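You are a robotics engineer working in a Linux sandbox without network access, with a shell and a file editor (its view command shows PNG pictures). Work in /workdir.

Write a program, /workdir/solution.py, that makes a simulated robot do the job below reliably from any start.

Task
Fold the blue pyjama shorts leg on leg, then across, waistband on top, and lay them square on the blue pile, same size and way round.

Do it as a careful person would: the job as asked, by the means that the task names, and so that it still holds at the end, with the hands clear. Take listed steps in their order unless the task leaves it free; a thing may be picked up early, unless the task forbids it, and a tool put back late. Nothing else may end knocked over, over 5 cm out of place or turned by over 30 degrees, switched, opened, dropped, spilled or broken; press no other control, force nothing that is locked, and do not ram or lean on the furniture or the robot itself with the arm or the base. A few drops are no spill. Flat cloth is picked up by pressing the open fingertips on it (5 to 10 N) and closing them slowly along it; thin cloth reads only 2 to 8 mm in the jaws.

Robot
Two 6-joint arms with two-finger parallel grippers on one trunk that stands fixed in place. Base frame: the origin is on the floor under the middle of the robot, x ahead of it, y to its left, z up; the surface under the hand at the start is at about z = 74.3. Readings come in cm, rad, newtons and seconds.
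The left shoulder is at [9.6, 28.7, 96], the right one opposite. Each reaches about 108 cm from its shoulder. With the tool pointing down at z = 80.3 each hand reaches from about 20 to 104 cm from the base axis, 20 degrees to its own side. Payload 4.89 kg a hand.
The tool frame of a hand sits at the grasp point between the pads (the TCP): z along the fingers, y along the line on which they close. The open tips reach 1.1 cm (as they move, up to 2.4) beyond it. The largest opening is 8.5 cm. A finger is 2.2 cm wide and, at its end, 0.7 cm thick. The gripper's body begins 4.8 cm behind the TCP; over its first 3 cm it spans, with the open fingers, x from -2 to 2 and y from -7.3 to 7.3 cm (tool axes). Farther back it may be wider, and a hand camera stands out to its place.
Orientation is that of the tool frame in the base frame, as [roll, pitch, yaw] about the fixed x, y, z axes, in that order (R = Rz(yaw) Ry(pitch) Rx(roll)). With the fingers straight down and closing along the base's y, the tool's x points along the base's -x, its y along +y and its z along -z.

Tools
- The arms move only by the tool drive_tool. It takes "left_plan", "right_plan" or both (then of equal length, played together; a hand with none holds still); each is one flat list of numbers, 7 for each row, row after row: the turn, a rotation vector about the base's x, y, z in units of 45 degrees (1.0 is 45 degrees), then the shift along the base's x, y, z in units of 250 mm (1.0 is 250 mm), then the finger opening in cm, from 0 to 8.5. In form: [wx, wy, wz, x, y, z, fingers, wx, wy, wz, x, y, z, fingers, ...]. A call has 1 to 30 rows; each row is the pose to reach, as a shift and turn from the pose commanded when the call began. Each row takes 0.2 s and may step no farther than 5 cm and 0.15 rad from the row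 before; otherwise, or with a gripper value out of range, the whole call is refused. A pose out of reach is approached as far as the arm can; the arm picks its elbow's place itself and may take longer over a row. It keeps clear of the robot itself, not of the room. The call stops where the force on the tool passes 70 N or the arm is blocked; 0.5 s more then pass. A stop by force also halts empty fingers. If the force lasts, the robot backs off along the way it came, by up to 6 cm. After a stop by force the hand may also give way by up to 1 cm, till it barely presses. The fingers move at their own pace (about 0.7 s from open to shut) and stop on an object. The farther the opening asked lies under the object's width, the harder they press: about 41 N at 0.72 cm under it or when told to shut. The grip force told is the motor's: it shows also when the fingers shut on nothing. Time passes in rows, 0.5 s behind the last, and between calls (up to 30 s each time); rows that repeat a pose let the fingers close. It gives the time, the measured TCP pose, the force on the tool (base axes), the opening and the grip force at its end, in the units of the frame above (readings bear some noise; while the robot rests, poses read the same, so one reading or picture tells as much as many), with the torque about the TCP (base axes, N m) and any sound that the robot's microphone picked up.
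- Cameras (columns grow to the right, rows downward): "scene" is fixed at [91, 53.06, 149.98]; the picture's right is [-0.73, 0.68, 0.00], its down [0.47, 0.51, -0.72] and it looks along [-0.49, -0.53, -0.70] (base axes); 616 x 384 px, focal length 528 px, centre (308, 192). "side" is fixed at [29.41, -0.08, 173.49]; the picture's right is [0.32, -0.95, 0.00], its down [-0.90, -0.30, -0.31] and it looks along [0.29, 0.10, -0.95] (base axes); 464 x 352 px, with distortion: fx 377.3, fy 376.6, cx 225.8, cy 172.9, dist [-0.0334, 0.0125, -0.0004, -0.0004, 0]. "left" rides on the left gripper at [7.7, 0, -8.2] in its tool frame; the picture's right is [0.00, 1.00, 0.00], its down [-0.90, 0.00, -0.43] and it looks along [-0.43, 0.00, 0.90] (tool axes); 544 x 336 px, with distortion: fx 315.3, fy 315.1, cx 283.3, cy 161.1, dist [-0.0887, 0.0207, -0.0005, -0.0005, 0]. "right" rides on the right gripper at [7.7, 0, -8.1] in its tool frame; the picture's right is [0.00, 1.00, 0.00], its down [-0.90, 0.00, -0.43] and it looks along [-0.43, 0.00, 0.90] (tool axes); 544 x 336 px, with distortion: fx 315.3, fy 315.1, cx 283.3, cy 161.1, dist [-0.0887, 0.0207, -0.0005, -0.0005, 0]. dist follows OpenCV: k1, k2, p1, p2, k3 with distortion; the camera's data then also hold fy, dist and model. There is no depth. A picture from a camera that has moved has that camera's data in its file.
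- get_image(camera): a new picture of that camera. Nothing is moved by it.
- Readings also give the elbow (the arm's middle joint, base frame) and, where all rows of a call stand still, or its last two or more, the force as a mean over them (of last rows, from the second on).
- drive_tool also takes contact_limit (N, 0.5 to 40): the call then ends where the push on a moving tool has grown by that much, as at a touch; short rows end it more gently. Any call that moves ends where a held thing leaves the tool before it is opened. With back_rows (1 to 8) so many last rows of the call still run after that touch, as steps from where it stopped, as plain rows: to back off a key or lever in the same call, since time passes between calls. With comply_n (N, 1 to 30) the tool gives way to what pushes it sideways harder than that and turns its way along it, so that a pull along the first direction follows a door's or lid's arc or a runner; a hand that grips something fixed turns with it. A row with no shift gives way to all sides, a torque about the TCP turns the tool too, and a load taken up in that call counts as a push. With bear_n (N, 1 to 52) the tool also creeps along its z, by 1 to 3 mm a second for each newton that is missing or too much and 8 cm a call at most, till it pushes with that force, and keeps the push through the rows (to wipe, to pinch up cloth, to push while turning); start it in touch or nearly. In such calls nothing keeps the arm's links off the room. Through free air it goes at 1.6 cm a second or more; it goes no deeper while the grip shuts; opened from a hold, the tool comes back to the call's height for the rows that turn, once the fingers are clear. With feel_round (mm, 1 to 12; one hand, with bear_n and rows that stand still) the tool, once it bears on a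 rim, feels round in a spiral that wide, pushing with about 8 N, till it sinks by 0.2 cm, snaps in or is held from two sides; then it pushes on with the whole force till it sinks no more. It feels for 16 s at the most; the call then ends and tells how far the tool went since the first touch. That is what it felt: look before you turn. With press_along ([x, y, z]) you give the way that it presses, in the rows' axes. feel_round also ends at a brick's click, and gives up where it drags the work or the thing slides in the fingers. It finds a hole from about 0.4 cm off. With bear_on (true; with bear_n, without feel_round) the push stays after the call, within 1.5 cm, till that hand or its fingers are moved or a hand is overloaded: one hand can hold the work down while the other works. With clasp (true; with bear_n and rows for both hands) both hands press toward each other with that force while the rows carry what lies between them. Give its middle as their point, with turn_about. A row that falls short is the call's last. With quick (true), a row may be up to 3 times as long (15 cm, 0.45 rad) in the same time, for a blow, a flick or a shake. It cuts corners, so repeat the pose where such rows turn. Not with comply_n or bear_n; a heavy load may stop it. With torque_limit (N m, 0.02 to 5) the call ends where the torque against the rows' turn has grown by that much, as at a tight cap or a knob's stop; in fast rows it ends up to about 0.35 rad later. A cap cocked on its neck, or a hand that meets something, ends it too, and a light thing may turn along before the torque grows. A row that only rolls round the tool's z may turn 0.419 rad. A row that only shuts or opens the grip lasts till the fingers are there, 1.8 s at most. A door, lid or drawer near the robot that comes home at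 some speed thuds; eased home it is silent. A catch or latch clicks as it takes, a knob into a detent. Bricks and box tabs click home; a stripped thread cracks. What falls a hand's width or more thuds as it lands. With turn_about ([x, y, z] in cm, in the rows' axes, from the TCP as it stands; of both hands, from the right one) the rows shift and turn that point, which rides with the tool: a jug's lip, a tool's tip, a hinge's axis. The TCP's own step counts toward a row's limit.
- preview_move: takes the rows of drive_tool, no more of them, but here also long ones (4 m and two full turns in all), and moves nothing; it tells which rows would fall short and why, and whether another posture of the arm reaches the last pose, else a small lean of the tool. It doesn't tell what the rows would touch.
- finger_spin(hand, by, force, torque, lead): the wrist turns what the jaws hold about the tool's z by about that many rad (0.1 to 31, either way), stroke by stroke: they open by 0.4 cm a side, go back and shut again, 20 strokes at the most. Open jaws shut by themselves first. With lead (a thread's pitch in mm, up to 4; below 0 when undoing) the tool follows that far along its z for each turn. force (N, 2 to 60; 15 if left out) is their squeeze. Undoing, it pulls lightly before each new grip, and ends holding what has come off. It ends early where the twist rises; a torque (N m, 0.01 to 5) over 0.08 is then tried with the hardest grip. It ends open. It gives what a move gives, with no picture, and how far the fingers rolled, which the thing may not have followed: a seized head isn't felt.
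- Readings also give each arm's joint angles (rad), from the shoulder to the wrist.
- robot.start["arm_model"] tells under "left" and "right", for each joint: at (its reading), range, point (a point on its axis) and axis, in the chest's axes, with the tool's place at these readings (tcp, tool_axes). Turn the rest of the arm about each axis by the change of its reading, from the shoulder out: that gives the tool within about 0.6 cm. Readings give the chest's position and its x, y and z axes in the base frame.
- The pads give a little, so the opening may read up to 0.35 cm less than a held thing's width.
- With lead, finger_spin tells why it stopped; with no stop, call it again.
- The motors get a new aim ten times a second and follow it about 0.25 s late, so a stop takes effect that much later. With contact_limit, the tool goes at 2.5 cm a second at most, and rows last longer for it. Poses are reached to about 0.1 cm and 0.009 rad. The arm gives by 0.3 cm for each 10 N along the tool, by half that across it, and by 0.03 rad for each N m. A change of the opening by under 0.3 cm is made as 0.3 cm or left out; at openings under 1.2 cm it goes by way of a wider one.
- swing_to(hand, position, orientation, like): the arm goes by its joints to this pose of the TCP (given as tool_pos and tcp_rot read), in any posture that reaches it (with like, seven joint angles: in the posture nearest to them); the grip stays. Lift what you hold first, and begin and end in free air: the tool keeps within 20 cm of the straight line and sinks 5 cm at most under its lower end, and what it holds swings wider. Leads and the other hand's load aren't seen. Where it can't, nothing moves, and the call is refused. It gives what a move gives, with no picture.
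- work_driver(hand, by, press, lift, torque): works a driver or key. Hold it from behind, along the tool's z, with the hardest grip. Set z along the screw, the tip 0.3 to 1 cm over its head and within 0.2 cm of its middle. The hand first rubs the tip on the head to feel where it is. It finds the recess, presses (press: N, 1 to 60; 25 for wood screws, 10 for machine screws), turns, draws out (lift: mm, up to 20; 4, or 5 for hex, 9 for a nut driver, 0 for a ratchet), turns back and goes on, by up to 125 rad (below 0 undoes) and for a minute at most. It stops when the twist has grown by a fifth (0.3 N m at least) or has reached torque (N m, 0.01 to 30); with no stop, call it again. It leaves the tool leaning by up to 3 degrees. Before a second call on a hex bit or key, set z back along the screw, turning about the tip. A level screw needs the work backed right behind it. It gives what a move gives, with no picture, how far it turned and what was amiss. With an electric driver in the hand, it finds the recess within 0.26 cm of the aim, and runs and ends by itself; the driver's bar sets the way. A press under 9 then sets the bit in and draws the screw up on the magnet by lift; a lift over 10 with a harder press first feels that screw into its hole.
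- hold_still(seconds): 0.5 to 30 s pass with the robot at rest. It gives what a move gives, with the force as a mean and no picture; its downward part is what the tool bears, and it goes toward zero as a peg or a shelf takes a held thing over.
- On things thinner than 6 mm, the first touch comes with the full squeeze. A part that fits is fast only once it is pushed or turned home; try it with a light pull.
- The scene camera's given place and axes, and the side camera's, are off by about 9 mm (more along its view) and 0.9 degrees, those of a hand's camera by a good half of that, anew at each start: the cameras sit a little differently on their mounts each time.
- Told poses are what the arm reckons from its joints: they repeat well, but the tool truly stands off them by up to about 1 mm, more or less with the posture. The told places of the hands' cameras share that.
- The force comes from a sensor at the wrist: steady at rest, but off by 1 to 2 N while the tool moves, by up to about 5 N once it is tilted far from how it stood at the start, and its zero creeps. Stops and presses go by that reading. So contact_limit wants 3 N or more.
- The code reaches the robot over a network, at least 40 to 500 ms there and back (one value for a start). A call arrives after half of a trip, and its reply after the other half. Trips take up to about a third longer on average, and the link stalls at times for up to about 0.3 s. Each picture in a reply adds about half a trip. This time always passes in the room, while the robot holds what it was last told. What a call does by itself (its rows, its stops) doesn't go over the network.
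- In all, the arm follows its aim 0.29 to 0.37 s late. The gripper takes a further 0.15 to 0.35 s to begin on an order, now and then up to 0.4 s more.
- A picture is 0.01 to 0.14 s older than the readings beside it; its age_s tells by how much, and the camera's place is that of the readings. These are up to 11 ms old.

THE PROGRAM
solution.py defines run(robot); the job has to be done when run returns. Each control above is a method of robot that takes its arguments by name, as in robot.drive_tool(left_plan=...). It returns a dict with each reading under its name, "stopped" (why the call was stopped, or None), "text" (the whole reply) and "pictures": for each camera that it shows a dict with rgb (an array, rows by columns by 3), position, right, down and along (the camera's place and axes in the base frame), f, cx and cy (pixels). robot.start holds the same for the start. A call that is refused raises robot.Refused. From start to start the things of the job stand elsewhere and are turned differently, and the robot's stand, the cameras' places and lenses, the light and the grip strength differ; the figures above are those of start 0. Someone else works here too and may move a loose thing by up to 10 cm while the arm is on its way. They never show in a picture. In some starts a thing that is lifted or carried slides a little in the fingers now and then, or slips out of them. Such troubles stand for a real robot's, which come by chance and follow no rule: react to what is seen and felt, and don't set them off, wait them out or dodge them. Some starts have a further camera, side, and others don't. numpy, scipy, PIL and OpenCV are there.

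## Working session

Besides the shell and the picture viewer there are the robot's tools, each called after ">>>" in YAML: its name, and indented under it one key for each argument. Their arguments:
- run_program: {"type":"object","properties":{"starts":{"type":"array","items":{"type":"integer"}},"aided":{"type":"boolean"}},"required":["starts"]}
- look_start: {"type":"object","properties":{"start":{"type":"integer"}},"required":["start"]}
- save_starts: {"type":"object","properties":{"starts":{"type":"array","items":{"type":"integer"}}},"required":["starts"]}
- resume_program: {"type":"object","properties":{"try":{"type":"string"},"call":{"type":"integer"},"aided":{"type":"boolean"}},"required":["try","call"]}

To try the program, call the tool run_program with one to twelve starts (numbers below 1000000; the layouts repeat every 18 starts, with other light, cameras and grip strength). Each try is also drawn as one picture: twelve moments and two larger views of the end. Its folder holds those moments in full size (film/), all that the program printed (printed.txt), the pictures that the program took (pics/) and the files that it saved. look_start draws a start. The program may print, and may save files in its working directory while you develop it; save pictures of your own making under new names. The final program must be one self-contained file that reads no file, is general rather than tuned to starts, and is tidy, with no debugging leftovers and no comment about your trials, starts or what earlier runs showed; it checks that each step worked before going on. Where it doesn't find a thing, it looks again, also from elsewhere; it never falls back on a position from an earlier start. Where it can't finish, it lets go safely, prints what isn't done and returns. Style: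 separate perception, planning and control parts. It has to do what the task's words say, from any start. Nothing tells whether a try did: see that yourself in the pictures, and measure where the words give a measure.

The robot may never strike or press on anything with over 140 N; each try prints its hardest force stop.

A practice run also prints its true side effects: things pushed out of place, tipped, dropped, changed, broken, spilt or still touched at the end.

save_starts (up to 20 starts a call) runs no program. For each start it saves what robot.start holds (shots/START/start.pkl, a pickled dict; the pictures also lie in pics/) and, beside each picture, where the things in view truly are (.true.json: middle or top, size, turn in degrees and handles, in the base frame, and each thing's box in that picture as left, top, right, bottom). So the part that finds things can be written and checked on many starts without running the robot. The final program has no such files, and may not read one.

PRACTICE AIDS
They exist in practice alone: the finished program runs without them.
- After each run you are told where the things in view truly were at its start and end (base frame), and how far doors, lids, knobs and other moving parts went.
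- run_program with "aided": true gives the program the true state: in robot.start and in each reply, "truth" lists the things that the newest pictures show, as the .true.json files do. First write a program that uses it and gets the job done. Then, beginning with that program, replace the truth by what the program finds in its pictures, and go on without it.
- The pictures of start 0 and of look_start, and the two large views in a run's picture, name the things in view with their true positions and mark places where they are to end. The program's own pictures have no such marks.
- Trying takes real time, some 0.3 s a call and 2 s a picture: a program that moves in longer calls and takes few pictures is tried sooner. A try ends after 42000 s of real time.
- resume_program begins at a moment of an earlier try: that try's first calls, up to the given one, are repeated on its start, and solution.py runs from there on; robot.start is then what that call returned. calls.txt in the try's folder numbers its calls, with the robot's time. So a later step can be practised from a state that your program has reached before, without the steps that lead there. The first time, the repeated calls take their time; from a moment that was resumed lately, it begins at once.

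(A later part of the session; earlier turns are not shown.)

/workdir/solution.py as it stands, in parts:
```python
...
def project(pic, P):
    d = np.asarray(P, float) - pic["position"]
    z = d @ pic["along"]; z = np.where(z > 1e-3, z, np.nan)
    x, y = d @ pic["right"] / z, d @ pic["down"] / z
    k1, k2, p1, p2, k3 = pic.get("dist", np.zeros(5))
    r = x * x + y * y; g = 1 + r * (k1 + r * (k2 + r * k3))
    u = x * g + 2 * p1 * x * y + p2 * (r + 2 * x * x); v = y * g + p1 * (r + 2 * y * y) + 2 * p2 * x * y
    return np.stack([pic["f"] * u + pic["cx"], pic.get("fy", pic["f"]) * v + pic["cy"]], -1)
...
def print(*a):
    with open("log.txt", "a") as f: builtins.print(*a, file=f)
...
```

View /workdir/dev/m.jpg

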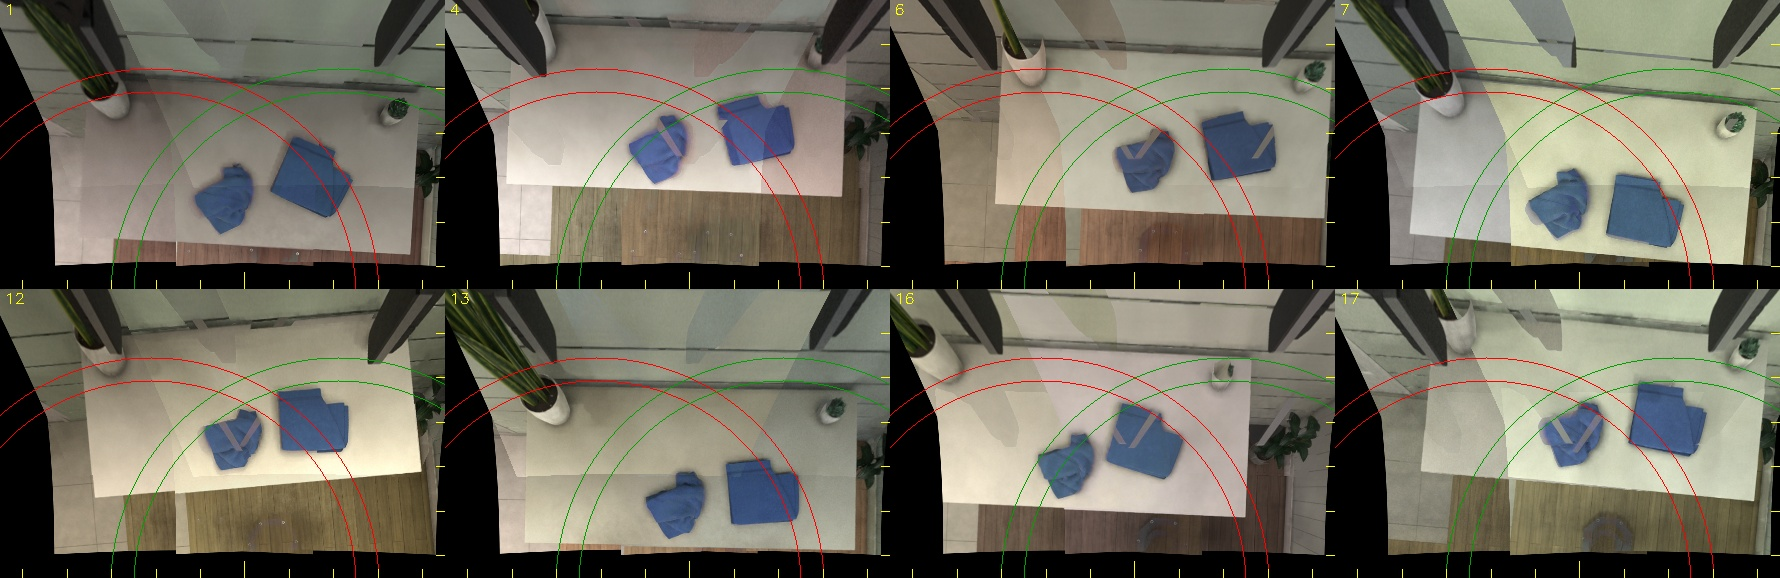

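```bash
mkdir -p /workdir/dev/src && cd /workdir/dev/src && cat > 1_model.py <<'E'
"""Fold the pyjama shorts leg on leg, then across, and lay them on the pile.

Lengths are in cm, angles in degrees, forces in newtons; places are in the base frame.
"""
from dataclasses import dataclass
from itertools import product

import cv2
import numpy as np
from scipy.optimize import least_squares
from scipy.spatial import cKDTree
from scipy.spatial.transform import Rotation

HANDS = ("left", "right")
OTHER = {"left": "right", "right": "left"}
SIDE = {"left": 1, "right": -1}


class Setback(Exception):
    """A step did not have the effect that it should have had."""


# ======================================================================================
# Geometry, and models of the garment and the robot
# ======================================================================================

def unit(v):
    return v / np.linalg.norm(v, axis=-1, keepdims=True)


def distance(p, q):
    return np.linalg.norm(np.subtract(p, q), axis=-1)


def toward(angle):
    return np.array([np.cos(np.radians(angle)), np.sin(np.radians(angle))])


def bearing(v):
    return np.degrees(np.arctan2(v[1], v[0]))


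def wrap(angle, about=0.0):
    return (angle - about + 180) % 360 - 180 + about


@dataclass
class Frame:
    """A place and a heading on the table. Its axes are 'ahead' and 'left'."""
    origin: np.ndarray
    heading: float

    @property
    def axes(self):
        return np.array([toward(self.heading), toward(self.heading + 90)])

    def world(self, points):
        return self.origin + np.asarray(points) @ self.axes

    def local(self, points):
        return (points - self.origin) @ self.axes.T


def trace(polygon, spacing=0.2):
    """Evenly spaced points round a polygon."""
    return np.vstack([np.linspace(p, q, int(distance(p, q) / spacing) + 1, endpoint=False)
                      for p, q in zip(polygon, np.roll(polygon, -1, axis=0))])


# Outlines of the shorts, from the corner where the waistband meets the lengthwise fold.
# 'Ahead' points from the hems to the waistband.
HALVED = np.array([(0, 0), (0, -18.6), (-45.5, -29.7), (-48, -5), (-29, 0)])
FOLDED = np.array([(0, 0), (0, -18.6), (-7.5, -20.5), (-7.5, -30.2), (-27, -26.5), (-27, 0)])

# A pose is an array: the point between the fingertips, the yaw (at 0 the camera is on the
# robot's side of the hand), the lean (where the fingers point, as a level vector in degrees)
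# and the opening.
XY, Z, TIP, YAW, LEAN, GAP = slice(0, 2), 2, slice(0, 3), 3, slice(4, 6), 6
OPEN = 8.5
DOWN = np.diag([-1.0, 1.0, -1.0])
CAMERA = np.array([7.7, 0.0, -8.2])
ARM_BASE = {hand: np.array([6.0, 42.0 * SIDE[hand], 96.0]) for hand in HANDS}
UPPER_ARM, FOREARM, WRIST_OFFSET, WRIST_LINK, TOOL_LENGTH = 42.5, 39.2, 13.4, 10.0, 24.2


def pose(xy, z, yaw, lean=(0, 0), gap=0.0):
    return np.array([*xy, z, yaw, *lean, gap], float)


def shifted(old, by=(0, 0), up=0.0, gap=None):
    return pose(old[XY] + by, old[Z] + up, old[YAW], old[LEAN], old[GAP] if gap is None else gap)


def tip_reach(gap):
    """How far the fingertips stand beyond the TCP; they swing on a parallel linkage."""
    return np.sqrt(5.7 ** 2 - (gap / 2 - 0.6) ** 2) - 3.3


def lean_matrix(lean):
    return Rotation.from_rotvec(lean @ [[0, -1, 0], [1, 0, 0]], degrees=True).as_matrix()


def tool_frame(poses):
    """TCP and tool axes of one pose or of many."""
    yaw = Rotation.from_rotvec(poses[..., YAW, None] * [0, 0, 1], degrees=True).as_matrix()
    axes = lean_matrix(poses[..., LEAN]) @ yaw @ DOWN
    return poses[..., TIP] - axes[..., 2] * tip_reach(poses[..., GAP, None]), axes


def arm_bearing(hand, xy):
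    """Direction of the plane in which an arm bends when its wrist is over xy."""
    way = xy - ARM_BASE[hand][XY]
    return bearing(way) + SIDE[hand] * np.degrees(np.arcsin(WRIST_OFFSET / np.hypot(*way)))


def pose_of_tool(hand, tcp, axes, gap):
    fingers = axes[:, 2]
    lean = toward(bearing(fingers)) * np.degrees(np.arccos(np.clip(-fingers[Z], -1, 1)))
    yaw = bearing(-(lean_matrix(lean).T @ axes)[:, 0])
    tip = tcp + fingers * tip_reach(gap)
    return pose(tip[XY], tip[Z], wrap(yaw, arm_bearing(hand, tip[XY])), lean, gap)


class Posture:
    """An arm at a series of poses: its stretch, its wrist roll, and its body as balls."""

    def __init__(self, hand, poses):
        tcp, axes = tool_frame(np.atleast_2d(poses))
        base, fingers, up = ARM_BASE[hand], axes[..., 2], np.array([0.0, 0.0, 1.0])
        wrist = tcp - TOOL_LENGTH * fingers
        out = np.array([[*toward(arm_bearing(hand, w[XY])), 0] for w in wrist])
        outboard = SIDE[hand] * np.cross(up, out)
        link = SIDE[hand] * unit(np.cross(fingers, outboard))
        knuckle = wrist - WRIST_LINK * link
        cuff = knuckle + WRIST_OFFSET * outboard
        self.stretch = distance(cuff, base)
        self.roll = np.degrees(np.arctan2((link * axes[..., 1]).sum(1), -(link * axes[..., 0]).sum(1)))
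        bend = (UPPER_ARM ** 2 + self.stretch ** 2 - FOREARM ** 2) / (2 * UPPER_ARM * self.stretch)
        rise = np.arcsin((cuff - base)[:, Z] / self.stretch) + np.arccos(np.clip(bend, -1, 1))
        elbow = base + UPPER_ARM * (np.cos(rise)[:, None] * out + np.sin(rise)[:, None] * up)
        camera = tcp + axes @ CAMERA
        links = [(base - WRIST_OFFSET * outboard, elbow - WRIST_OFFSET * outboard, 6.0, 9),
                 (elbow - (WRIST_OFFSET + 2) * outboard, elbow, 6.0, 4),
                 (elbow, cuff, 5.0, 9),
                 (cuff + 2 * outboard, knuckle, 4.5, 4),
                 (knuckle - 2 * link, wrist, 4.5, 4),
                 (wrist - 2 * fingers, tcp - 9 * fingers, 4.5, 5),
                 (tcp + axes @ [0, -5, -6], tcp + axes @ [0, 5, -6], 2.5, 4),
                 (camera, camera - 2 * fingers, 3.0, 2)]
        self.balls = np.concatenate([np.linspace(p, q, n, axis=1) for p, q, _, n in links], axis=1)
        self.radii = np.concatenate([np.full(n, radius) for _, _, radius, n in links])
E
cat > 2_perception.py <<'E'


# ======================================================================================
# Perception
# ======================================================================================

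def disc(radius):
    return cv2.getStructuringElement(cv2.MORPH_ELLIPSE, (2 * radius + 1, 2 * radius + 1))


def grid(low, high, cell):
    x, y = np.meshgrid(np.arange(low[0], high[0], cell), np.arange(low[1], high[1], cell),
                       indexing="ij")
    return np.dstack([x, y])


class View:
    """A picture from a hand camera: where it shows cloth, and where the robot is in the way."""

    def __init__(self, picture, hand, poses, mount):
        self.lens = np.array([[picture["f"], 0, picture["cx"]],
                              [0, picture.get("fy", picture["f"]), picture["cy"]], [0, 0, 1]], float)
        self.distortion = np.array(picture.get("dist", np.zeros(5)), float)
        self.told_eye = np.array(picture["position"], float)
        self.told_axes = np.column_stack([picture[k] for k in ("right", "down", "along")])
        self.correct(mount)
        rgb = cv2.GaussianBlur(picture["rgb"].astype(np.float32), (0, 0), 0.8)
        pale = rgb[rgb[..., 0] >= np.percentile(rgb[..., 0], 90)]
        self.rgb = rgb / np.median(pale, axis=0)
        red, blue = self.rgb[..., 0], self.rgb[..., 2]
        self.cloth = cv2.morphologyEx(np.uint8(blue - red > 0.16 * (blue + red + 0.05)),
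                                      cv2.MORPH_OPEN, disc(1))
        self.clear = self._clear_of_robot(hand, poses)

    def correct(self, mount):
        """Allow for the camera's shift and turn on its mount."""
        self.eye = self.told_eye + self.told_axes @ mount[:3]
        self.axes = self.told_axes @ Rotation.from_rotvec(mount[3:], degrees=True).as_matrix()

    def _clear_of_robot(self, hand, poses):
        clear = np.zeros_like(self.cloth)
        clear[2:-2, 2:-2] = 1
        tcp, axes = tool_frame(poses[hand])
        gap = poses[hand][GAP]
        for side in (1, -1):
            finger = [(x, side * (gap / 2 + y), z)
                      for z, half, thick in ((tip_reach(gap) + 0.3, 1.9, 1.8), (-5, 2.6, 4))
                      for x in (-half, half) for y in (-0.9, thick)]
            pixels = self.project(tcp + finger @ axes.T)
            cv2.fillConvexPoly(clear, cv2.convexHull(pixels.astype(np.int32)), 0)
        arm = Posture(OTHER[hand], poses[OTHER[hand]])
        shell = unit(np.array([d for d in product((-1.0, 0, 1), repeat=3) if any(d)]))
        for ball, radius in zip(arm.balls[0], arm.radii + 1):
            if (ball - self.eye) @ self.axes[:, 2] > radius + 3:
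                pixels = self.project(ball + radius * shell)
                cv2.fillConvexPoly(clear, cv2.convexHull(pixels.astype(np.int32)), 0)
        return clear

    def project(self, points):
        seen = (points - self.eye) @ self.axes
        x, y = np.moveaxis(np.clip(seen[..., :2] / np.maximum(seen[..., 2:], 1e-3), -2, 2), -1, 0)
        k1, k2, p1, p2, k3 = self.distortion
        r = x * x + y * y
        gain = 1 + r * (k1 + r * (k2 + r * k3))
        bent = np.stack([x * gain + 2 * p1 * x * y + p2 * (r + 2 * x * x),
                         y * gain + 2 * p2 * x * y + p1 * (r + 2 * y * y)], axis=-1)
        return bent * self.lens.diagonal()[:2] + self.lens[:2, 2]

    def sample(self, image, places, z):
        """The image's values at a grid of places on the level z."""
        pixels = self.project(np.dstack([places, np.full(places.shape[:2], z)]))
        return cv2.remap(np.float32(image), np.float32(pixels), None, cv2.INTER_LINEAR)

    def edge_rays(self):
        """Rays in the camera's axes to the visible edges of cloth."""
        edge = self.cloth - cv2.erode(self.cloth, disc(1))
        rows, columns = np.nonzero(edge & cv2.erode(self.clear, disc(2)))
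        if len(rows) < 50:
            return np.empty((0, 3))
        flat = cv2.undistortPoints(np.float64(np.c_[columns, rows])[:, None], self.lens, self.distortion)
        return np.c_[flat[:, 0], np.ones(len(flat))]

    def locate(self, rays, z):
        rays = rays @ self.axes.T
        return self.eye[XY] + rays[:, XY] * (z - self.eye[Z]) / rays[:, Z, None]


def estimate_mount(groups, z):
    """A camera's error on its mount. The views of a group share their eye, so they must agree."""
    groups = [[(view, view.edge_rays()) for view in group] for group in groups]
    pairs = [(a, b) for group in groups for a, b in product(group, group)
             if a is not b and len(a[1]) and len(b[1])]
    mount = np.zeros(6)

    def misfit(trial, matches):
        errors = [trial / 0.5]
        for view, rays, other, other_rays, normals in matches:
            view.correct(trial)
            other.correct(trial)
            errors.append(3 * ((view.locate(rays, z) - other.locate(other_rays, z)) * normals).sum(1))
        return np.concatenate(errors)

    for gate in (2.5, 1.5, 0.8, 0.4, 0.25):
        matches = []
        for (view, rays), (other, other_rays) in pairs:
            view.correct(mount)
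            other.correct(mount)
            points, edge = view.locate(rays[::4], z), other.locate(other_rays, z)
            gaps, near = cKDTree(edge).query(points, k=12)
            good = (gaps[:, 0] < gate) & (other.sample(other.clear, points[None], z)[0] > 0.9)
            spread = edge[near[good]] - edge[near[good]].mean(1, keepdims=True)
            normals = np.linalg.eigh(spread.transpose(0, 2, 1) @ spread)[1][..., 0]
            matches.append((view, rays[::4][good], other, other_rays[near[good, 0]], normals))
        mount = least_squares(misfit, mount, args=(matches,)).x
    return mount


@dataclass
class Corner:
    tip: np.ndarray
    inward: float       # bearing of the bisector
    angle: float        # between the two edges

    def inset(self, depth):
        return self.tip + depth * toward(self.inward)


@dataclass
class Patch:
    """A connected piece of cloth as seen from above."""
    points: np.ndarray  # fill it, one to a cell
    edge: np.ndarray    # those on its visible outline
    whole: bool         # no part of the outline is hidden
    CELL = 0.2

    @property
    def area(self):
        return len(self.points) * self.CELL ** 2

    @property
    def middle(self):
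        return self.points.mean(0)

    def corner(self, outward, near=None):
        """The corner that stands out farthest along a bearing."""
        points = self.points if near is None else self.points[distance(self.points, near) < 14]
        if len(points) == 0:
            raise Setback("the corner is not where it was")
        for _ in range(2):
            extent = points @ toward(outward)
            tip = points[extent > extent.max() - 0.3].mean(0)
            around = self.points[distance(self.points, tip) < 6]
            outward = bearing(tip - around.mean(0))
            points = around[distance(around, tip) < 3]
        return Corner(tip, wrap(outward + 180), 360 * len(around) * self.CELL ** 2 / (np.pi * 6 ** 2))


def find_patches(views, z, middle, radius, without=None):
    """The pieces of cloth round a place, largest first; a polygon may be left out."""
    low = np.asarray(middle) - radius
    places = grid(low, low + 2 * np.asarray(radius), Patch.CELL)
    votes, weights = np.zeros(places.shape[:2]), np.zeros(places.shape[:2])
    for view in views:
        cloth, clear = np.moveaxis(view.sample(np.dstack([view.cloth, view.clear]), places, z), -1, 0)
        slant = distance(places, view.eye[XY]) / (view.eye[Z] - z)
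        weight = (clear > 0.99) / (0.1 + slant ** 2) ** 2
        votes += weight * cloth
        weights += weight
    mask = np.uint8(votes > weights / 2)
    if without is not None:
        cv2.fillPoly(mask, [np.int32((without - low)[:, ::-1] / Patch.CELL)], 0)
    mask = cv2.morphologyEx(mask, cv2.MORPH_OPEN, disc(1))
    hidden = cv2.dilate(np.uint8(weights == 0), disc(2), borderType=cv2.BORDER_CONSTANT, borderValue=1)
    patches = []
    for contour in cv2.findContours(mask, cv2.RETR_EXTERNAL, cv2.CHAIN_APPROX_NONE)[0]:
        if cv2.contourArea(contour) * Patch.CELL ** 2 > 20:
            inside = cv2.drawContours(np.zeros_like(mask), [contour], 0, 1, cv2.FILLED) & mask
            rim = contour[:, 0, 1], contour[:, 0, 0]
            seen = hidden[rim] == 0
            patches.append(Patch(places[inside > 0], places[rim][seen], seen.mean() > 0.98))
    return sorted(patches, key=lambda patch: -patch.area)


def fit_outline(outline, patch, headings=range(0, 360, 30)):
    """The frame that lays a model outline best on a patch, and the mean gap that remains."""
    model, edge = trace(outline, 0.7), cKDTree(patch.edge)
    fits = []
    for heading in headings:
        frame = Frame(np.zeros(2), heading)
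        frame.origin = patch.middle - frame.world(model.mean(0))
        for scale in np.geomspace(6, 0.5, 30):
            gaps, near = edge.query(frame.world(model))
            weight = 1 / (1 + (gaps / scale) ** 2)
            centre, target = (np.average(p, axis=0, weights=weight) for p in (model, patch.edge[near]))
            m = (weight * (model - centre).T) @ (patch.edge[near] - target)
            frame = Frame(np.zeros(2), bearing([m[0, 0] + m[1, 1], m[0, 1] - m[1, 0]]))
            frame.origin = target - frame.world(centre)
        fits.append((frame, np.minimum(gaps, 3).mean()))
    return min(fits, key=lambda fit: fit[1])


def find_table_edges(views, z, inside):
    """The table's front edge as a frame that points across the table, and the table's depth."""
    places = grid((5, inside[1] - 50), (150, inside[1] + 50), 0.5)
    front, back = [], []
    for view in views:
        usable = view.clear & (1 - cv2.dilate(view.cloth, disc(14)))
        shade, seen = np.moveaxis(view.sample(np.dstack([view.rgb[..., 2], usable]), places, z), -1, 0)
        step = np.abs(np.log((shade[4:] + 0.02) / (shade[:-4] + 0.02))) > 0.2
        step &= (seen[4:] > 0.99) & (seen[:-4] > 0.99)
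        for column in range(places.shape[1]):
            hits = places[2:-2, column][step[:, column]]
            front.extend(hits[hits[:, 0] < inside[0]][-1:] - [1, 0])
            back.extend(hits[hits[:, 0] > inside[0]][:1] + [1, 0])
    if min(len(front), len(back)) < 60:
        raise Setback("the table's edges are not in view")

    def best_line(points, heading):
        offsets = np.sort(np.array(points) @ toward(heading))
        counts = np.searchsorted(offsets, offsets + 1.5) - np.arange(len(offsets))
        return counts.max(), heading, offsets[counts.argmax() + counts.max() // 2]

    _, heading, offset = max(best_line(front, heading) for heading in np.arange(-30, 30, 0.5))
    return Frame(offset * toward(heading), heading), best_line(back, heading)[2] - offset


def find_obstacles(views, z, edge, depth):
    """Places on the table where something tall stands: no view sees past it to a pale background."""
    places = edge.world(grid((20, -110), (depth, 120), 1.0))
    blocked, free = np.zeros(places.shape[:2]), np.zeros(places.shape[:2], bool)
    for view in views:
        dark = np.uint8(view.rgb[..., 2] < 0.4) & (1 - view.cloth) & view.clear
        dark = cv2.morphologyEx(cv2.morphologyEx(dark, cv2.MORPH_OPEN, disc(3)), cv2.MORPH_CLOSE, disc(8))
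        hit, seen = np.moveaxis(view.sample(np.dstack([dark, view.clear]), places, z + 25), -1, 0)
        blocked += hit > 0.5
        free |= (seen > 0.99) & (hit < 0.5)
    return places[(blocked > 1) & ~free]
E
cat > 4_control.py <<'E'


# ======================================================================================
# Control
# ======================================================================================

class Arms:
    """Drives the hands through poses, and reads their senses."""

    def __init__(self, robot):
        self.robot = robot
        self.reading = robot.start
        self.gap = {hand: OPEN for hand in HANDS}
        self.mount = {hand: np.zeros(6) for hand in HANDS}
        self.holding = set()

    def _tool(self, hand):
        return (np.array(self.reading[f"{hand}_tool_pos"], float),
                Rotation.from_euler("xyz", self.reading[f"{hand}_tcp_rot"]).as_matrix())

    @property
    def poses(self):
        return {hand: pose_of_tool(hand, *self._tool(hand), self.gap[hand]) for hand in HANDS}

    @property
    def span(self):
        return distance(*(p[TIP] for p in self.poses.values()))

    def push(self, hand):
        return self.reading[f"{hand}_contact_force"][Z]

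    def thickness(self, hand):
        return self.reading[f"{hand}_opening"]

    def look(self, hand):
        picture = self.robot.get_image(camera=hand)["pictures"][hand]
        return View(picture, hand, self.poses, self.mount[hand])

    def _drive(self, rows, **options):
        plans = {}
        for hand, poses in rows.items():
            (tcp, axes), (tcps, all_axes) = self._tool(hand), tool_frame(poses)
            turns = Rotation.from_matrix(all_axes @ axes.T).as_rotvec(degrees=True)
            plans[f"{hand}_plan"] = np.c_[turns / 45, (tcps - tcp) / 25, poses[:, GAP]].ravel().tolist()
        try:
            self.reading = self.robot.drive_tool(**plans, **options)
        except self.robot.Refused as refusal:
            raise Setback(f"a move was refused: {refusal}") from refusal
        self.gap.update({hand: poses[-1, GAP] for hand, poses in rows.items()})

    def check_grips(self):
        for hand in sorted(self.holding):
            if self.thickness(hand) < 0.05:
                raise Setback(f"there is no cloth in the {hand} hand")

    def move(self, *moves, step=4.5):
        """Pass through the moves (poses by hand), and make sure that the hands arrive."""
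        rows = interpolate(self.poses, moves, step)
        count = len(next(iter(rows.values())))
        wide_turn = any(np.ptp(poses[:, YAW:GAP], axis=0).sum() > 165 for poses in rows.values())
        for part in np.array_split(np.arange(count), np.ceil(count / (20 if wide_turn else 30))):
            self._drive({hand: poses[part] for hand, poses in rows.items()})
            self.check_grips()
            for hand, poses in rows.items():
                miss = self.poses[hand] - poses[part[-1]]
                if np.linalg.norm(miss[TIP]) > 1.5:
                    raise Setback(f"the {hand} hand fell short ({self.reading['stopped']})")

    def feel(self, move, force=3.5):
        """Move slowly until something resists; tell whether it did."""
        self._drive({hand: poses[:30] for hand, poses in interpolate(self.poses, [move], 0.5).items()},
                    contact_limit=force)
        return bool(self.reading["stopped"])

    def touch(self, hand, lowest):
        """Lower the fingertips on to a surface, and return its height."""
        rest = self.push(hand)
        here = self.poses[hand]
        if not self.feel({hand: shifted(here, up=lowest - here[Z])}):
            raise Setback(f"the {hand} hand felt no surface")
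        return self.poses[hand][Z], self.push(hand) - rest

    def pinch(self, grasps, clearance=1.8, force=6.0):
        """Press the open fingertips on the cloth at these poses, and close them along it."""
        self.move({hand: shifted(p, up=clearance + 3) for hand, p in grasps.items()},
                  {hand: shifted(p, up=clearance) for hand, p in grasps.items()}, step=3.5)
        pushes = {hand: self.touch(hand, p[Z] - 0.8)[1] for hand, p in grasps.items()}
        rows = {}
        for hand, p in grasps.items():
            gaps = [*np.linspace(p[GAP], 1.5, 4), 0, 0, 0]
            rows[hand] = np.array([shifted(self.poses[hand], up=0.03 * (pushes[hand] - force), gap=gap)
                                   for gap in gaps])
            rows[hand][1::2, YAW] += 0.8    # rows that only close the fingers would wait for them
        self._drive(rows)
        self.move({hand: shifted(self.poses[hand], up=0.5, gap=0) for hand in grasps}, step=0.25)
        self.holding |= set(grasps)
        self.check_grips()

    def tighten(self, longest, slack):
        """Draw the hands apart until the cloth between them is taut, then ease it."""
        left, right = self.poses.values()
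        way = unit(left[XY] - right[XY])

        def apart(by):
            return {hand: shifted(p, SIDE[hand] * way * by / 2) for hand, p in self.poses.items()}

        if longest > self.span + 0.5 and self.feel(apart(longest - self.span), force=3):
            self.move(apart(-slack))
        self.check_grips()

    def release(self, ways, gap=2.5):
        """Open the fingers a little, slide them off the cloth along these bearings, and lift them."""
        self.holding -= set(ways)
        self.move({hand: shifted(self.poses[hand], gap=gap) for hand in ways})
        here = self.poses
        self.move(*({hand: within_reach(hand, shifted(here[hand], out * toward(way), up))
                     for hand, way in ways.items()} for out, up in ((1.5, 0.3), (3, 1), (3.5, 4), (3, 11))))
E
cat > 3_planning.py <<'E'


# ======================================================================================
# Planning
# ======================================================================================

MAX_STRETCH = 79.0
MAX_ROLL = 168.0


def interpolate(start, moves, step):
    """Rows of poses for each hand that takes part, through a series of moves."""
    hands = [hand for hand in HANDS if any(hand in move for move in moves)]
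    rows = {hand: [start[hand]] for hand in hands}
    for move in moves:
        legs = {hand: (rows[hand][-1], move.get(hand, rows[hand][-1])) for hand in hands}
        count = 1
        for a, b in legs.values():
            turn = np.linalg.norm((b - a)[YAW:GAP])
            travel = distance(tool_frame(a)[0], tool_frame(b)[0])
            count = max(count, int(np.ceil(max(travel / step, turn / 7.5))))
        for hand, (a, b) in legs.items():
            rows[hand].extend(np.linspace(a, b, count + 1)[1:])
    return {hand: np.array(poses[1:]) for hand, poses in rows.items()}


def within_reach(hand, wanted, limit=MAX_STRETCH):
    """The pose, with the fingers leant away from the shoulder as far as the reach demands."""
    options = np.tile(wanted, (41, 1))
    options[:, LEAN] += np.outer(np.arange(41) * 2, unit(wanted[XY] - ARM_BASE[hand][XY]))
    stretch = Posture(hand, options).stretch
    return options[np.argmax(stretch <= max(limit, stretch.min()))]


def viewpoint(xy, z, yaw, tilt, lean=(0, 0)):
    """The pose that has the camera at a place, looking `tilt` ahead of straight down."""
    aimed = pose(xy, z, yaw, (tilt - 25.6) * toward(yaw) + lean, OPEN)
    tcp, axes = tool_frame(aimed)
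    aimed[TIP] += aimed[TIP] - (tcp + axes @ CAMERA)
    return aimed


def drawn_in(hand, poses):
    """The poses, moved together toward the shoulder until all are in reach."""
    poses = np.array(poses)
    while Posture(hand, poses).stretch.max() > MAX_STRETCH:
        poses[..., XY] += unit(ARM_BASE[hand][XY] - np.atleast_2d(poses)[0, XY])
    return poses


def plan_overview(z):
    """Moves that show the cameras the table from its front edge to its far left corner."""
    return [{hand: viewpoint((46, 27 * SIDE[hand]), z + 63, yaw, tilt) for hand in HANDS}
            for yaw, tilt in ((45, 55), (0, 38), (0, 5))]


def plan_calibration(targets, z):
    """Groups of moves; within a group each camera turns about its own eye, above its target."""
    groups = []
    for height, aims in ((38, ((-85, 25), (-85, 0), (85, 0), (85, 25))), (25, ((85, 0), (-85, 0)))):
        poses = {}
        for hand, xy in targets.items():
            out = arm_bearing(hand, xy)
            poses[hand] = drawn_in(hand, [viewpoint(xy, z + height, out + yaw, 10, lean * toward(out))
                                          for yaw, lean in aims])
        groups.append([dict(zip(poses, both)) for both in zip(*poses.values())])
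    return groups


@dataclass
class Table:
    """The room that there is to work in."""
    z: float
    front: Frame            # on the front edge, level with the left end of the pile
    depth: float
    obstacles: np.ndarray

    def margin(self, start, moves):
        """The least room (cm) left by a series of moves: to the reach, the other arm and the room."""
        rows = interpolate(start, [{**start, **moves[0]}, *moves[1:]], 6)
        left, right = arms = [Posture(hand, rows[hand]) for hand in HANDS]
        apart = distance(left.balls[:, :, None], right.balls[:, None]) - left.radii[:, None] - right.radii
        margins = [apart.min() - 3]
        for arm in arms:
            margins += [MAX_STRETCH + 2 - arm.stretch.max(), (MAX_ROLL - np.abs(arm.roll).max()) / 5,
                        (arm.balls[..., Z] - arm.radii).min() - self.z - 0.5,
                        self.depth - 2 - (self.front.local(arm.balls[..., XY])[..., 0] + arm.radii).max()]
            if len(self.obstacles):
                beside = cKDTree(self.obstacles).query(arm.balls[..., XY])[0] - 6
                margins.append((np.maximum(beside, arm.balls[..., Z] - self.z - 55) - arm.radii).min())
        return min(margins)

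    def choose(self, start, options):
        """The first series of moves that has room."""
        for moves in options:
            if self.margin(start, moves) >= 0:
                return moves
        raise Setback("the arms have no room for the next move")
E
cat > ../tail.py <<'E'


# ---- dev wrapper
import pickle, time, traceback, inspect, builtins
def log(*a):
    with open("log.txt", "a") as f: builtins.print(*a, file=f)
np.set_printoptions(precision=2, suppress=True, linewidth=200)
class Spy:
    def __init__(s, robot): s.r = robot; s.start = robot.start; s.Refused = robot.Refused; s.n = 0; s.t0 = time.time(); s.truth = None; s.job = None; s.tag = ""; s.note(robot.start)
    def where(s): return "/".join(f.function for f in inspect.stack(0)[::-1] if f.filename == inspect.stack(0)[0].filename and f.function not in ("run", "where", "_drive", "drive_tool", "get_image", "look", "go", "<module>"))
    def note(s, r):
        for t in r.get("truth") or []:
            if "lies_open" in t: s.truth = t
    def drive_tool(s, **kw):
        r = s.r.drive_tool(**kw); s.n += 1
        n = len(kw.get("left_plan", kw.get("right_plan"))) // 7
        log(f"{s.n} t={r['t']:.0f} {s.tag}:{s.where()} n={n}", *(f"| {h[0]} {np.array(r[h+'_tool_pos'])} F{np.array(r[h+'_contact_force'])} w{r[h+'_opening']} g{r[h+'_gripper_force']}" for h in HANDS if h + "_plan" in kw), "STOP " + r["stopped"][:70] if r["stopped"] else "")
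        with open("text.txt", "a") as f: f.write(f"--- {s.n}\n{r['text']}\n")
        return r
    def get_image(s, camera):
        r = s.r.get_image(camera=camera); s.n += 1; s.note(r); j = s.job
        d = dict(r, where=s.where(), poses=j.arms.poses, mount=j.arms.mount.get(camera))
        pickle.dump(d, open(f"r{s.n:03d}_{camera}_{s.tag or s.where().split('/')[-1]}.pkl", "wb")); return r
    def __getattr__(s, k): s.n += 1; return getattr(s.r, k)
def run(robot):
    spy = Spy(robot)
    try: go(spy)
    except Exception as e: log(traceback.format_exc()); builtins.print(repr(e)[:200])
    log("real", time.time() - spy.t0)
E
cat > ../e6.py <<'E'
class J: pass
def go(spy):
    j = spy.job = J(); arms = j.arms = Arms(spy); z = 74.0; views = []
    spy.tag = "over"
    for m in plan_overview(z):
        arms.move(m); views += [arms.look(h) for h in HANDS]
    t = time.process_time()
    P = find_patches(views[2:], z + 2, (70, 0), (55, 85))[:2]; F = [fit_outline(FOLDED, p) for p in P]
    log([(p.area, p.middle, p.whole) for p in P], F); i = int(F[1][1] < F[0][1])
    edge, depth = find_table_edges(views[2:], z, (P[0].middle + P[1].middle) / 2); ob = find_obstacles(views, z, edge, depth)
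    log(edge, depth, len(ob), ob.mean(0), time.process_time() - t)
    G = {h: [] for h in HANDS}; spy.tag = "cal"
    for g in plan_calibration({"left": P[1 - i].middle, "right": P[i].middle}, z):
        log("margin", Table(z, edge, depth, ob).margin(arms.poses, g))
        for h in HANDS: G[h].append([])
        for m in g:
            arms.move(m)
            for h in HANDS: G[h][-1].append(arms.look(h))
    for h in HANDS: arms.mount[h] = estimate_mount(G[h], z + 2.5); log(h, arms.mount[h])
    log(spy.preview_move(left_plan=[0, 0, 0, 0, -1.5, 0, 8.5]))
    log(spy.preview_move(left_plan=[0, 0, 0, 0, 0.2, 0, 8.5]))
E
cd /workdir; cat dev/src/[1-4]*.py > dev/core.py; cat dev/core.py dev/tail.py dev/e6.py > solution.py
cat > dev/t4.py <<'E'
import sys,glob,pickle,time; sys.path.insert(0,'/workdir/dev')
from core import *
np.set_printoptions(precision=2,suppress=True,linewidth=200)
st=pickle.load(open('shots/0/start.pkl','rb'))
class R: start=st
a=Arms(R); print(a.poses)
for h in HANDS:
    p=Posture(h,a.poses[h]); print(p.stretch,p.roll,p.balls[0,12],st[h+'_elbow'])
for s in (1,2,4,6,7,9,11,12,13,14,16,17):
    V=[]
    for f in sorted(glob.glob(f'runs/007_start{s}/r*.pkl')):
        h,p=list(pickle.load(open(f,'rb'))['pictures'].items())[0]
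        x,l=(55,-22) if 'o1' in f else (62,5)
        ax=lean_matrix(np.array([l,0]))@DOWN
        V.append(View(p,h,{k:pose_of_tool(k,np.array([x,y,128.]),ax,8.5) for k,y in(('left',30),('right',-25))},np.zeros(6)))
    t=time.time(); P=find_patches(V,76,(70,0),(55,85)); t1=time.time(); F=[fit_outline(FOLDED,p) for p in P]; t2=time.time()
    e,d=find_table_edges(V,74,(P[0].middle+P[1].middle)/2); ob=find_obstacles(V,74,e,d)
    print(s,[(int(p.area),p.whole,round(f[0].heading),round(f[1],2)) for p,f in zip(P,F)],e.origin,e.heading,round(d,1),len(ob),ob.mean(0) if len(ob) else '',np.array([t1-t,t2-t1,time.time()-t2]))
    T=Table(74,e,d,np.empty((0,2))); cur=plan_overview(74)[-1]
    for g in plan_calibration({'left':P[1].middle,'right':P[0].middle},74): print('   ',T.margin(cur,g).round(1),end=''); cur=g[-1]
    print(T.margin(a.poses,plan_overview(74)))
E
python dev/t4.py
```

```text
{'left': array([ 65.05,  44.23, 106.2 ,   0.02,   0.11,   0.03,   8.5 ]), 'right': array([ 56.96, -17.45, 106.38,  -0.02,   0.  ,   0.03,   8.5 ])}
[59.28] [15.24] [ 14.47  44.31 137.58] [14.72, 43.61, 137.61]
[57.38] [12.03] [ 12.13 -40.7  138.03] [12.0, -39.99, 138.0]
1 [(770, np.True_, -23, np.float64(0.55)), (482, np.True_, -180, np.float64(1.74))] [29.13 -1.53] -3.0 72.7 15 [ 60.49 -57.98] [0.31 0.12 0.06]
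    10.8    15.59.221892630460218
2 [(731, np.True_, 12, np.float64(0.34)), (479, np.True_, -179, np.float64(1.73))] [24.53  0.43] 1.0 70.6 12 [74.24 32.22] [0.24 0.12 0.05]
    10.9    15.59.221892630460218
4 [(778, np.True_, 13, np.float64(0.61)), (492, np.True_, -178, np.float64(1.7))] [53.73 -1.88] -2.0 72.4 0  [0.23 0.12 0.05]
    6.9    11.19.221892630460218
6 [(736, np.True_, 12, np.float64(0.36)), (477, np.True_, -151, np.float64(1.7))] [44.71 -1.56] -2.0 71.2 0  [0.2  0.11 0.05]
    5.2    9.39.221892630460218
7 [(764, np.True_, -10, np.float64(0.5)), (505, np.True_, 178, np.float64(1.65))] [26.34 -2.54] -5.5 72.3 6 [ 61.31 -58.48] [0.22 0.13 0.06]
    10.9    15.59.221892630460218
9 [(745, np.True_, 9, np.float64(0.39)), (476, np.True_, -180, np.float64(1.75))] [38.93  3.06] 4.5 71.0 0  [0.24 0.12 0.06]
    10.4    15.09.221892630460218
11 [(746, np.True_, 0, np.float64(0.41)), (481, np.True_, -146, np.float64(1.69))] [44.08 -0.38] -0.5 71.1 1 [ 63.56 -59.56] [0.24 0.13 0.05]
    10.4    13.89.221892630460218
12 [(736, np.True_, 4, np.float64(0.36)), (474, np.True_, 150, np.float64(1.79))] [50.11  4.38] 5.0 70.4 0  [0.22 0.12 0.06]
    6.7    11.09.221892630460218
13 [(748, np.True_, 6, np.float64(0.41)), (488, np.True_, -143, np.float64(1.71))] [23.56 -0.21] -0.5 71.5 16 [ 59.5  -57.21] [0.22 0.12 0.06]
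    11.1    15.59.221892630460218
14 [(763, np.True_, 28, np.float64(0.5)), (469, np.True_, -178, np.float64(1.78))] [28.12  2.96] 6.0 72.0 2 [ 63.41 -60.2 ] [0.2  0.12 0.05]
    10.7    15.59.221892630460218
16 [(759, np.True_, -15, np.float64(0.51)), (475, np.True_, 151, np.float64(1.71))] [39.55 -1.73] -2.5 71.5 10 [ 59.17 -52.23] [0.23 0.12 0.05]
    7.4    11.79.221892630460218
17 [(781, np.True_, -11, np.float64(0.63)), (499, np.True_, -148, np.float64(1.54))] [51.06 -4.47] -5.0 72.9 0  [0.23 0.12 0.05]
    3.8    7.99.221892630460218
```

>>> run_program:
  starts: [0,2,4,13,16,17]
  aided: true

```text
start 0: the program ran to its end; ended at 30 s after 31 calls; force stops 0; side effects: none; picture: runs/008_start0/film.png
truly, at the start (base frame, cm): blue pyjama shorts middle [48.9, 14.0, 76.9], its own corners (two of the hem, then the upper outer ends) [[50.7, 21.9, 74.4], [53.6, 4.5, 74.4], [48.3, 15.0, 76.4], [51.1, 16.3, 77.1]], the middle of its top edge [52.1, 21.6, 76.7], 21% lying open; folded pyjama shorts middle [54.9, -26.2, 76.7], turned -105.0 degrees; folded pyjama shorts middle [53.5, -25.0, 75.1], turned -107.0 degrees; snake plant middle [91.6, 62.7, 99.3], turned -82.0 degrees
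truly, at the end (base frame, cm): blue pyjama shorts middle [48.9, 14.0, 76.9], its own corners (two of the hem, then the upper outer ends) [[50.7, 21.9, 74.4], [53.6, 4.5, 74.4], [48.3, 15.0, 76.4], [51.1, 16.3, 77.1]], the middle of its top edge [52.1, 21.6, 76.7], 21% lying open; folded pyjama shorts middle [54.9, -26.2, 76.7], turned -105.0 degrees; folded pyjama shorts middle [53.5, -25.0, 75.1], turned -107.0 degrees

start 2: the program ran to its end; ended at 44 s after 31 calls; force stops 0; side effects: none; picture: runs/008_start2/film.png
truly, at the start (base frame, cm): blue pyjama shorts middle [44.9, -0.8, 75.9], its own corners (two of the hem, then the upper outer ends) [[47.2, 7.0, 73.5], [49.1, -10.6, 73.5], [44.4, 0.2, 75.4], [47.3, 1.4, 76.1]], the middle of its top edge [48.5, 6.6, 75.8], 21% lying open; folded pyjama shorts middle [58.6, -39.9, 75.7], turned -78.0 degrees; folded pyjama shorts middle [57.0, -39.7, 74.1], turned -80.0 degrees
truly, at the end (base frame, cm): blue pyjama shorts middle [44.9, -0.8, 75.9], its own corners (two of the hem, then the upper outer ends) [[47.2, 7.0, 73.5], [49.1, -10.6, 73.5], [44.4, 0.2, 75.4], [47.3, 1.4, 76.1]], the middle of its top edge [48.5, 6.6, 75.8], 21% lying open; folded pyjama shorts middle [58.6, -39.9, 75.7], turned -78.0 degrees; folded pyjama shorts middle [57.0, -39.7, 74.1], turned -80.0 degrees

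start 4: the program ran to its end; ended at 31 s after 31 calls; force stops 0; side effects: none; picture: runs/008_start4/film.png
truly, at the start (base frame, cm): blue pyjama shorts middle [72.8, 13.1, 76.6], its own corners (two of the hem, then the upper outer ends) [[75.2, 20.8, 74.1], [76.9, 3.3, 74.1], [72.3, 14.1, 76.1], [75.2, 15.3, 76.8]], the middle of its top edge [76.5, 20.5, 76.4], 21% lying open; folded pyjama shorts middle [81.9, -30.1, 76.4], turned -74.0 degrees
truly, at the end (base frame, cm): blue pyjama shorts middle [72.8, 13.1, 76.6], its own corners (two of the hem, then the upper outer ends) [[75.2, 20.8, 74.1], [76.9, 3.3, 74.1], [72.3, 14.1, 76.1], [75.2, 15.3, 76.8]], the middle of its top edge [76.5, 20.5, 76.4], 21% lying open; folded pyjama shorts middle [81.9, -30.1, 76.4], turned -74.0 degrees; folded pyjama shorts middle [79.8, -29.6, 74.8], turned -77.0 degrees; succulent middle [112.3, -56.0, 79.2], turned -104.0 degrees

start 13: the program ran to its end; ended at 30 s after 31 calls; force stops 0; side effects: none; picture: runs/008_start13/film.png
truly, at the start (base frame, cm): blue pyjama shorts middle [43.0, 5.4, 75.8], its own corners (two of the hem, then the upper outer ends) [[45.9, 13.0, 73.3], [46.4, -4.6, 73.3], [42.6, 6.5, 75.3], [45.6, 7.4, 76.0]], the middle of its top edge [47.2, 12.5, 75.6], 21% lying open; folded pyjama shorts middle [49.0, -33.8, 75.6], turned -83.0 degrees; folded pyjama shorts middle [47.2, -33.7, 73.9], turned -86.0 degrees
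truly, at the end (base frame, cm): blue pyjama shorts middle [43.0, 5.4, 75.8], its own corners (two of the hem, then the upper outer ends) [[45.9, 13.0, 73.3], [46.4, -4.6, 73.3], [42.6, 6.5, 75.3], [45.6, 7.4, 76.0]], the middle of its top edge [47.2, 12.5, 75.6], 21% lying open; folded pyjama shorts middle [49.0, -33.8, 75.6], turned -83.0 degrees; folded pyjama shorts middle [47.2, -33.7, 73.9], turned -86.0 degrees

start 16: the program ran to its end; ended at 43 s after 31 calls; force stops 0; side effects: none; picture: runs/008_start16/film.png
truly, at the start (base frame, cm): blue pyjama shorts middle [60.5, 29.6, 76.2], its own corners (two of the hem, then the upper outer ends) [[63.9, 36.9, 73.7], [63.2, 19.3, 73.7], [60.1, 30.7, 75.7], [63.2, 31.4, 76.4]], the middle of its top edge [65.2, 36.3, 76.0], 21% lying open; folded pyjama shorts middle [70.8, -6.0, 76.0], turned -104.0 degrees; folded pyjama shorts middle [69.5, -4.8, 74.3], turned -106.0 degrees
truly, at the end (base frame, cm): blue pyjama shorts middle [60.5, 29.6, 76.2], its own corners (two of the hem, then the upper outer ends) [[63.9, 36.9, 73.7], [63.2, 19.3, 73.7], [60.1, 30.7, 75.7], [63.2, 31.4, 76.4]], the middle of its top edge [65.2, 36.3, 76.0], 21% lying open; folded pyjama shorts middle [70.8, -6.0, 76.0], turned -104.0 degrees; folded pyjama shorts middle [69.5, -4.8, 74.3], turned -106.0 degrees

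start 17: the program ran to its end; ended at 30 s after 31 calls; force stops 0; side effects: none; picture: runs/008_start17/film.png
truly, at the start (base frame, cm): blue pyjama shorts middle [74.1, 1.3, 76.8], its own corners (two of the hem, then the upper outer ends) [[78.1, 8.3, 74.3], [75.7, -9.2, 74.3], [73.8, 2.4, 76.2], [76.9, 2.9, 76.9]], the middle of its top edge [79.3, 7.6, 76.6], 21% lying open; folded pyjama shorts middle [80.2, -40.3, 76.6], turned -98.0 degrees; folded pyjama shorts middle [78.2, -39.8, 74.9], turned -101.0 degrees
truly, at the end (base frame, cm): blue pyjama shorts middle [74.1, 1.3, 76.8], its own corners (two of the hem, then the upper outer ends) [[78.1, 8.3, 74.3], [75.7, -9.2, 74.3], [73.8, 2.4, 76.2], [76.9, 2.9, 76.9]], the middle of its top edge [79.3, 7.6, 76.6], 21% lying open; folded pyjama shorts middle [80.2, -40.3, 76.6], turned -98.0 degrees; folded pyjama shorts middle [78.2, -39.8, 74.9], turned -101.0 degrees
```

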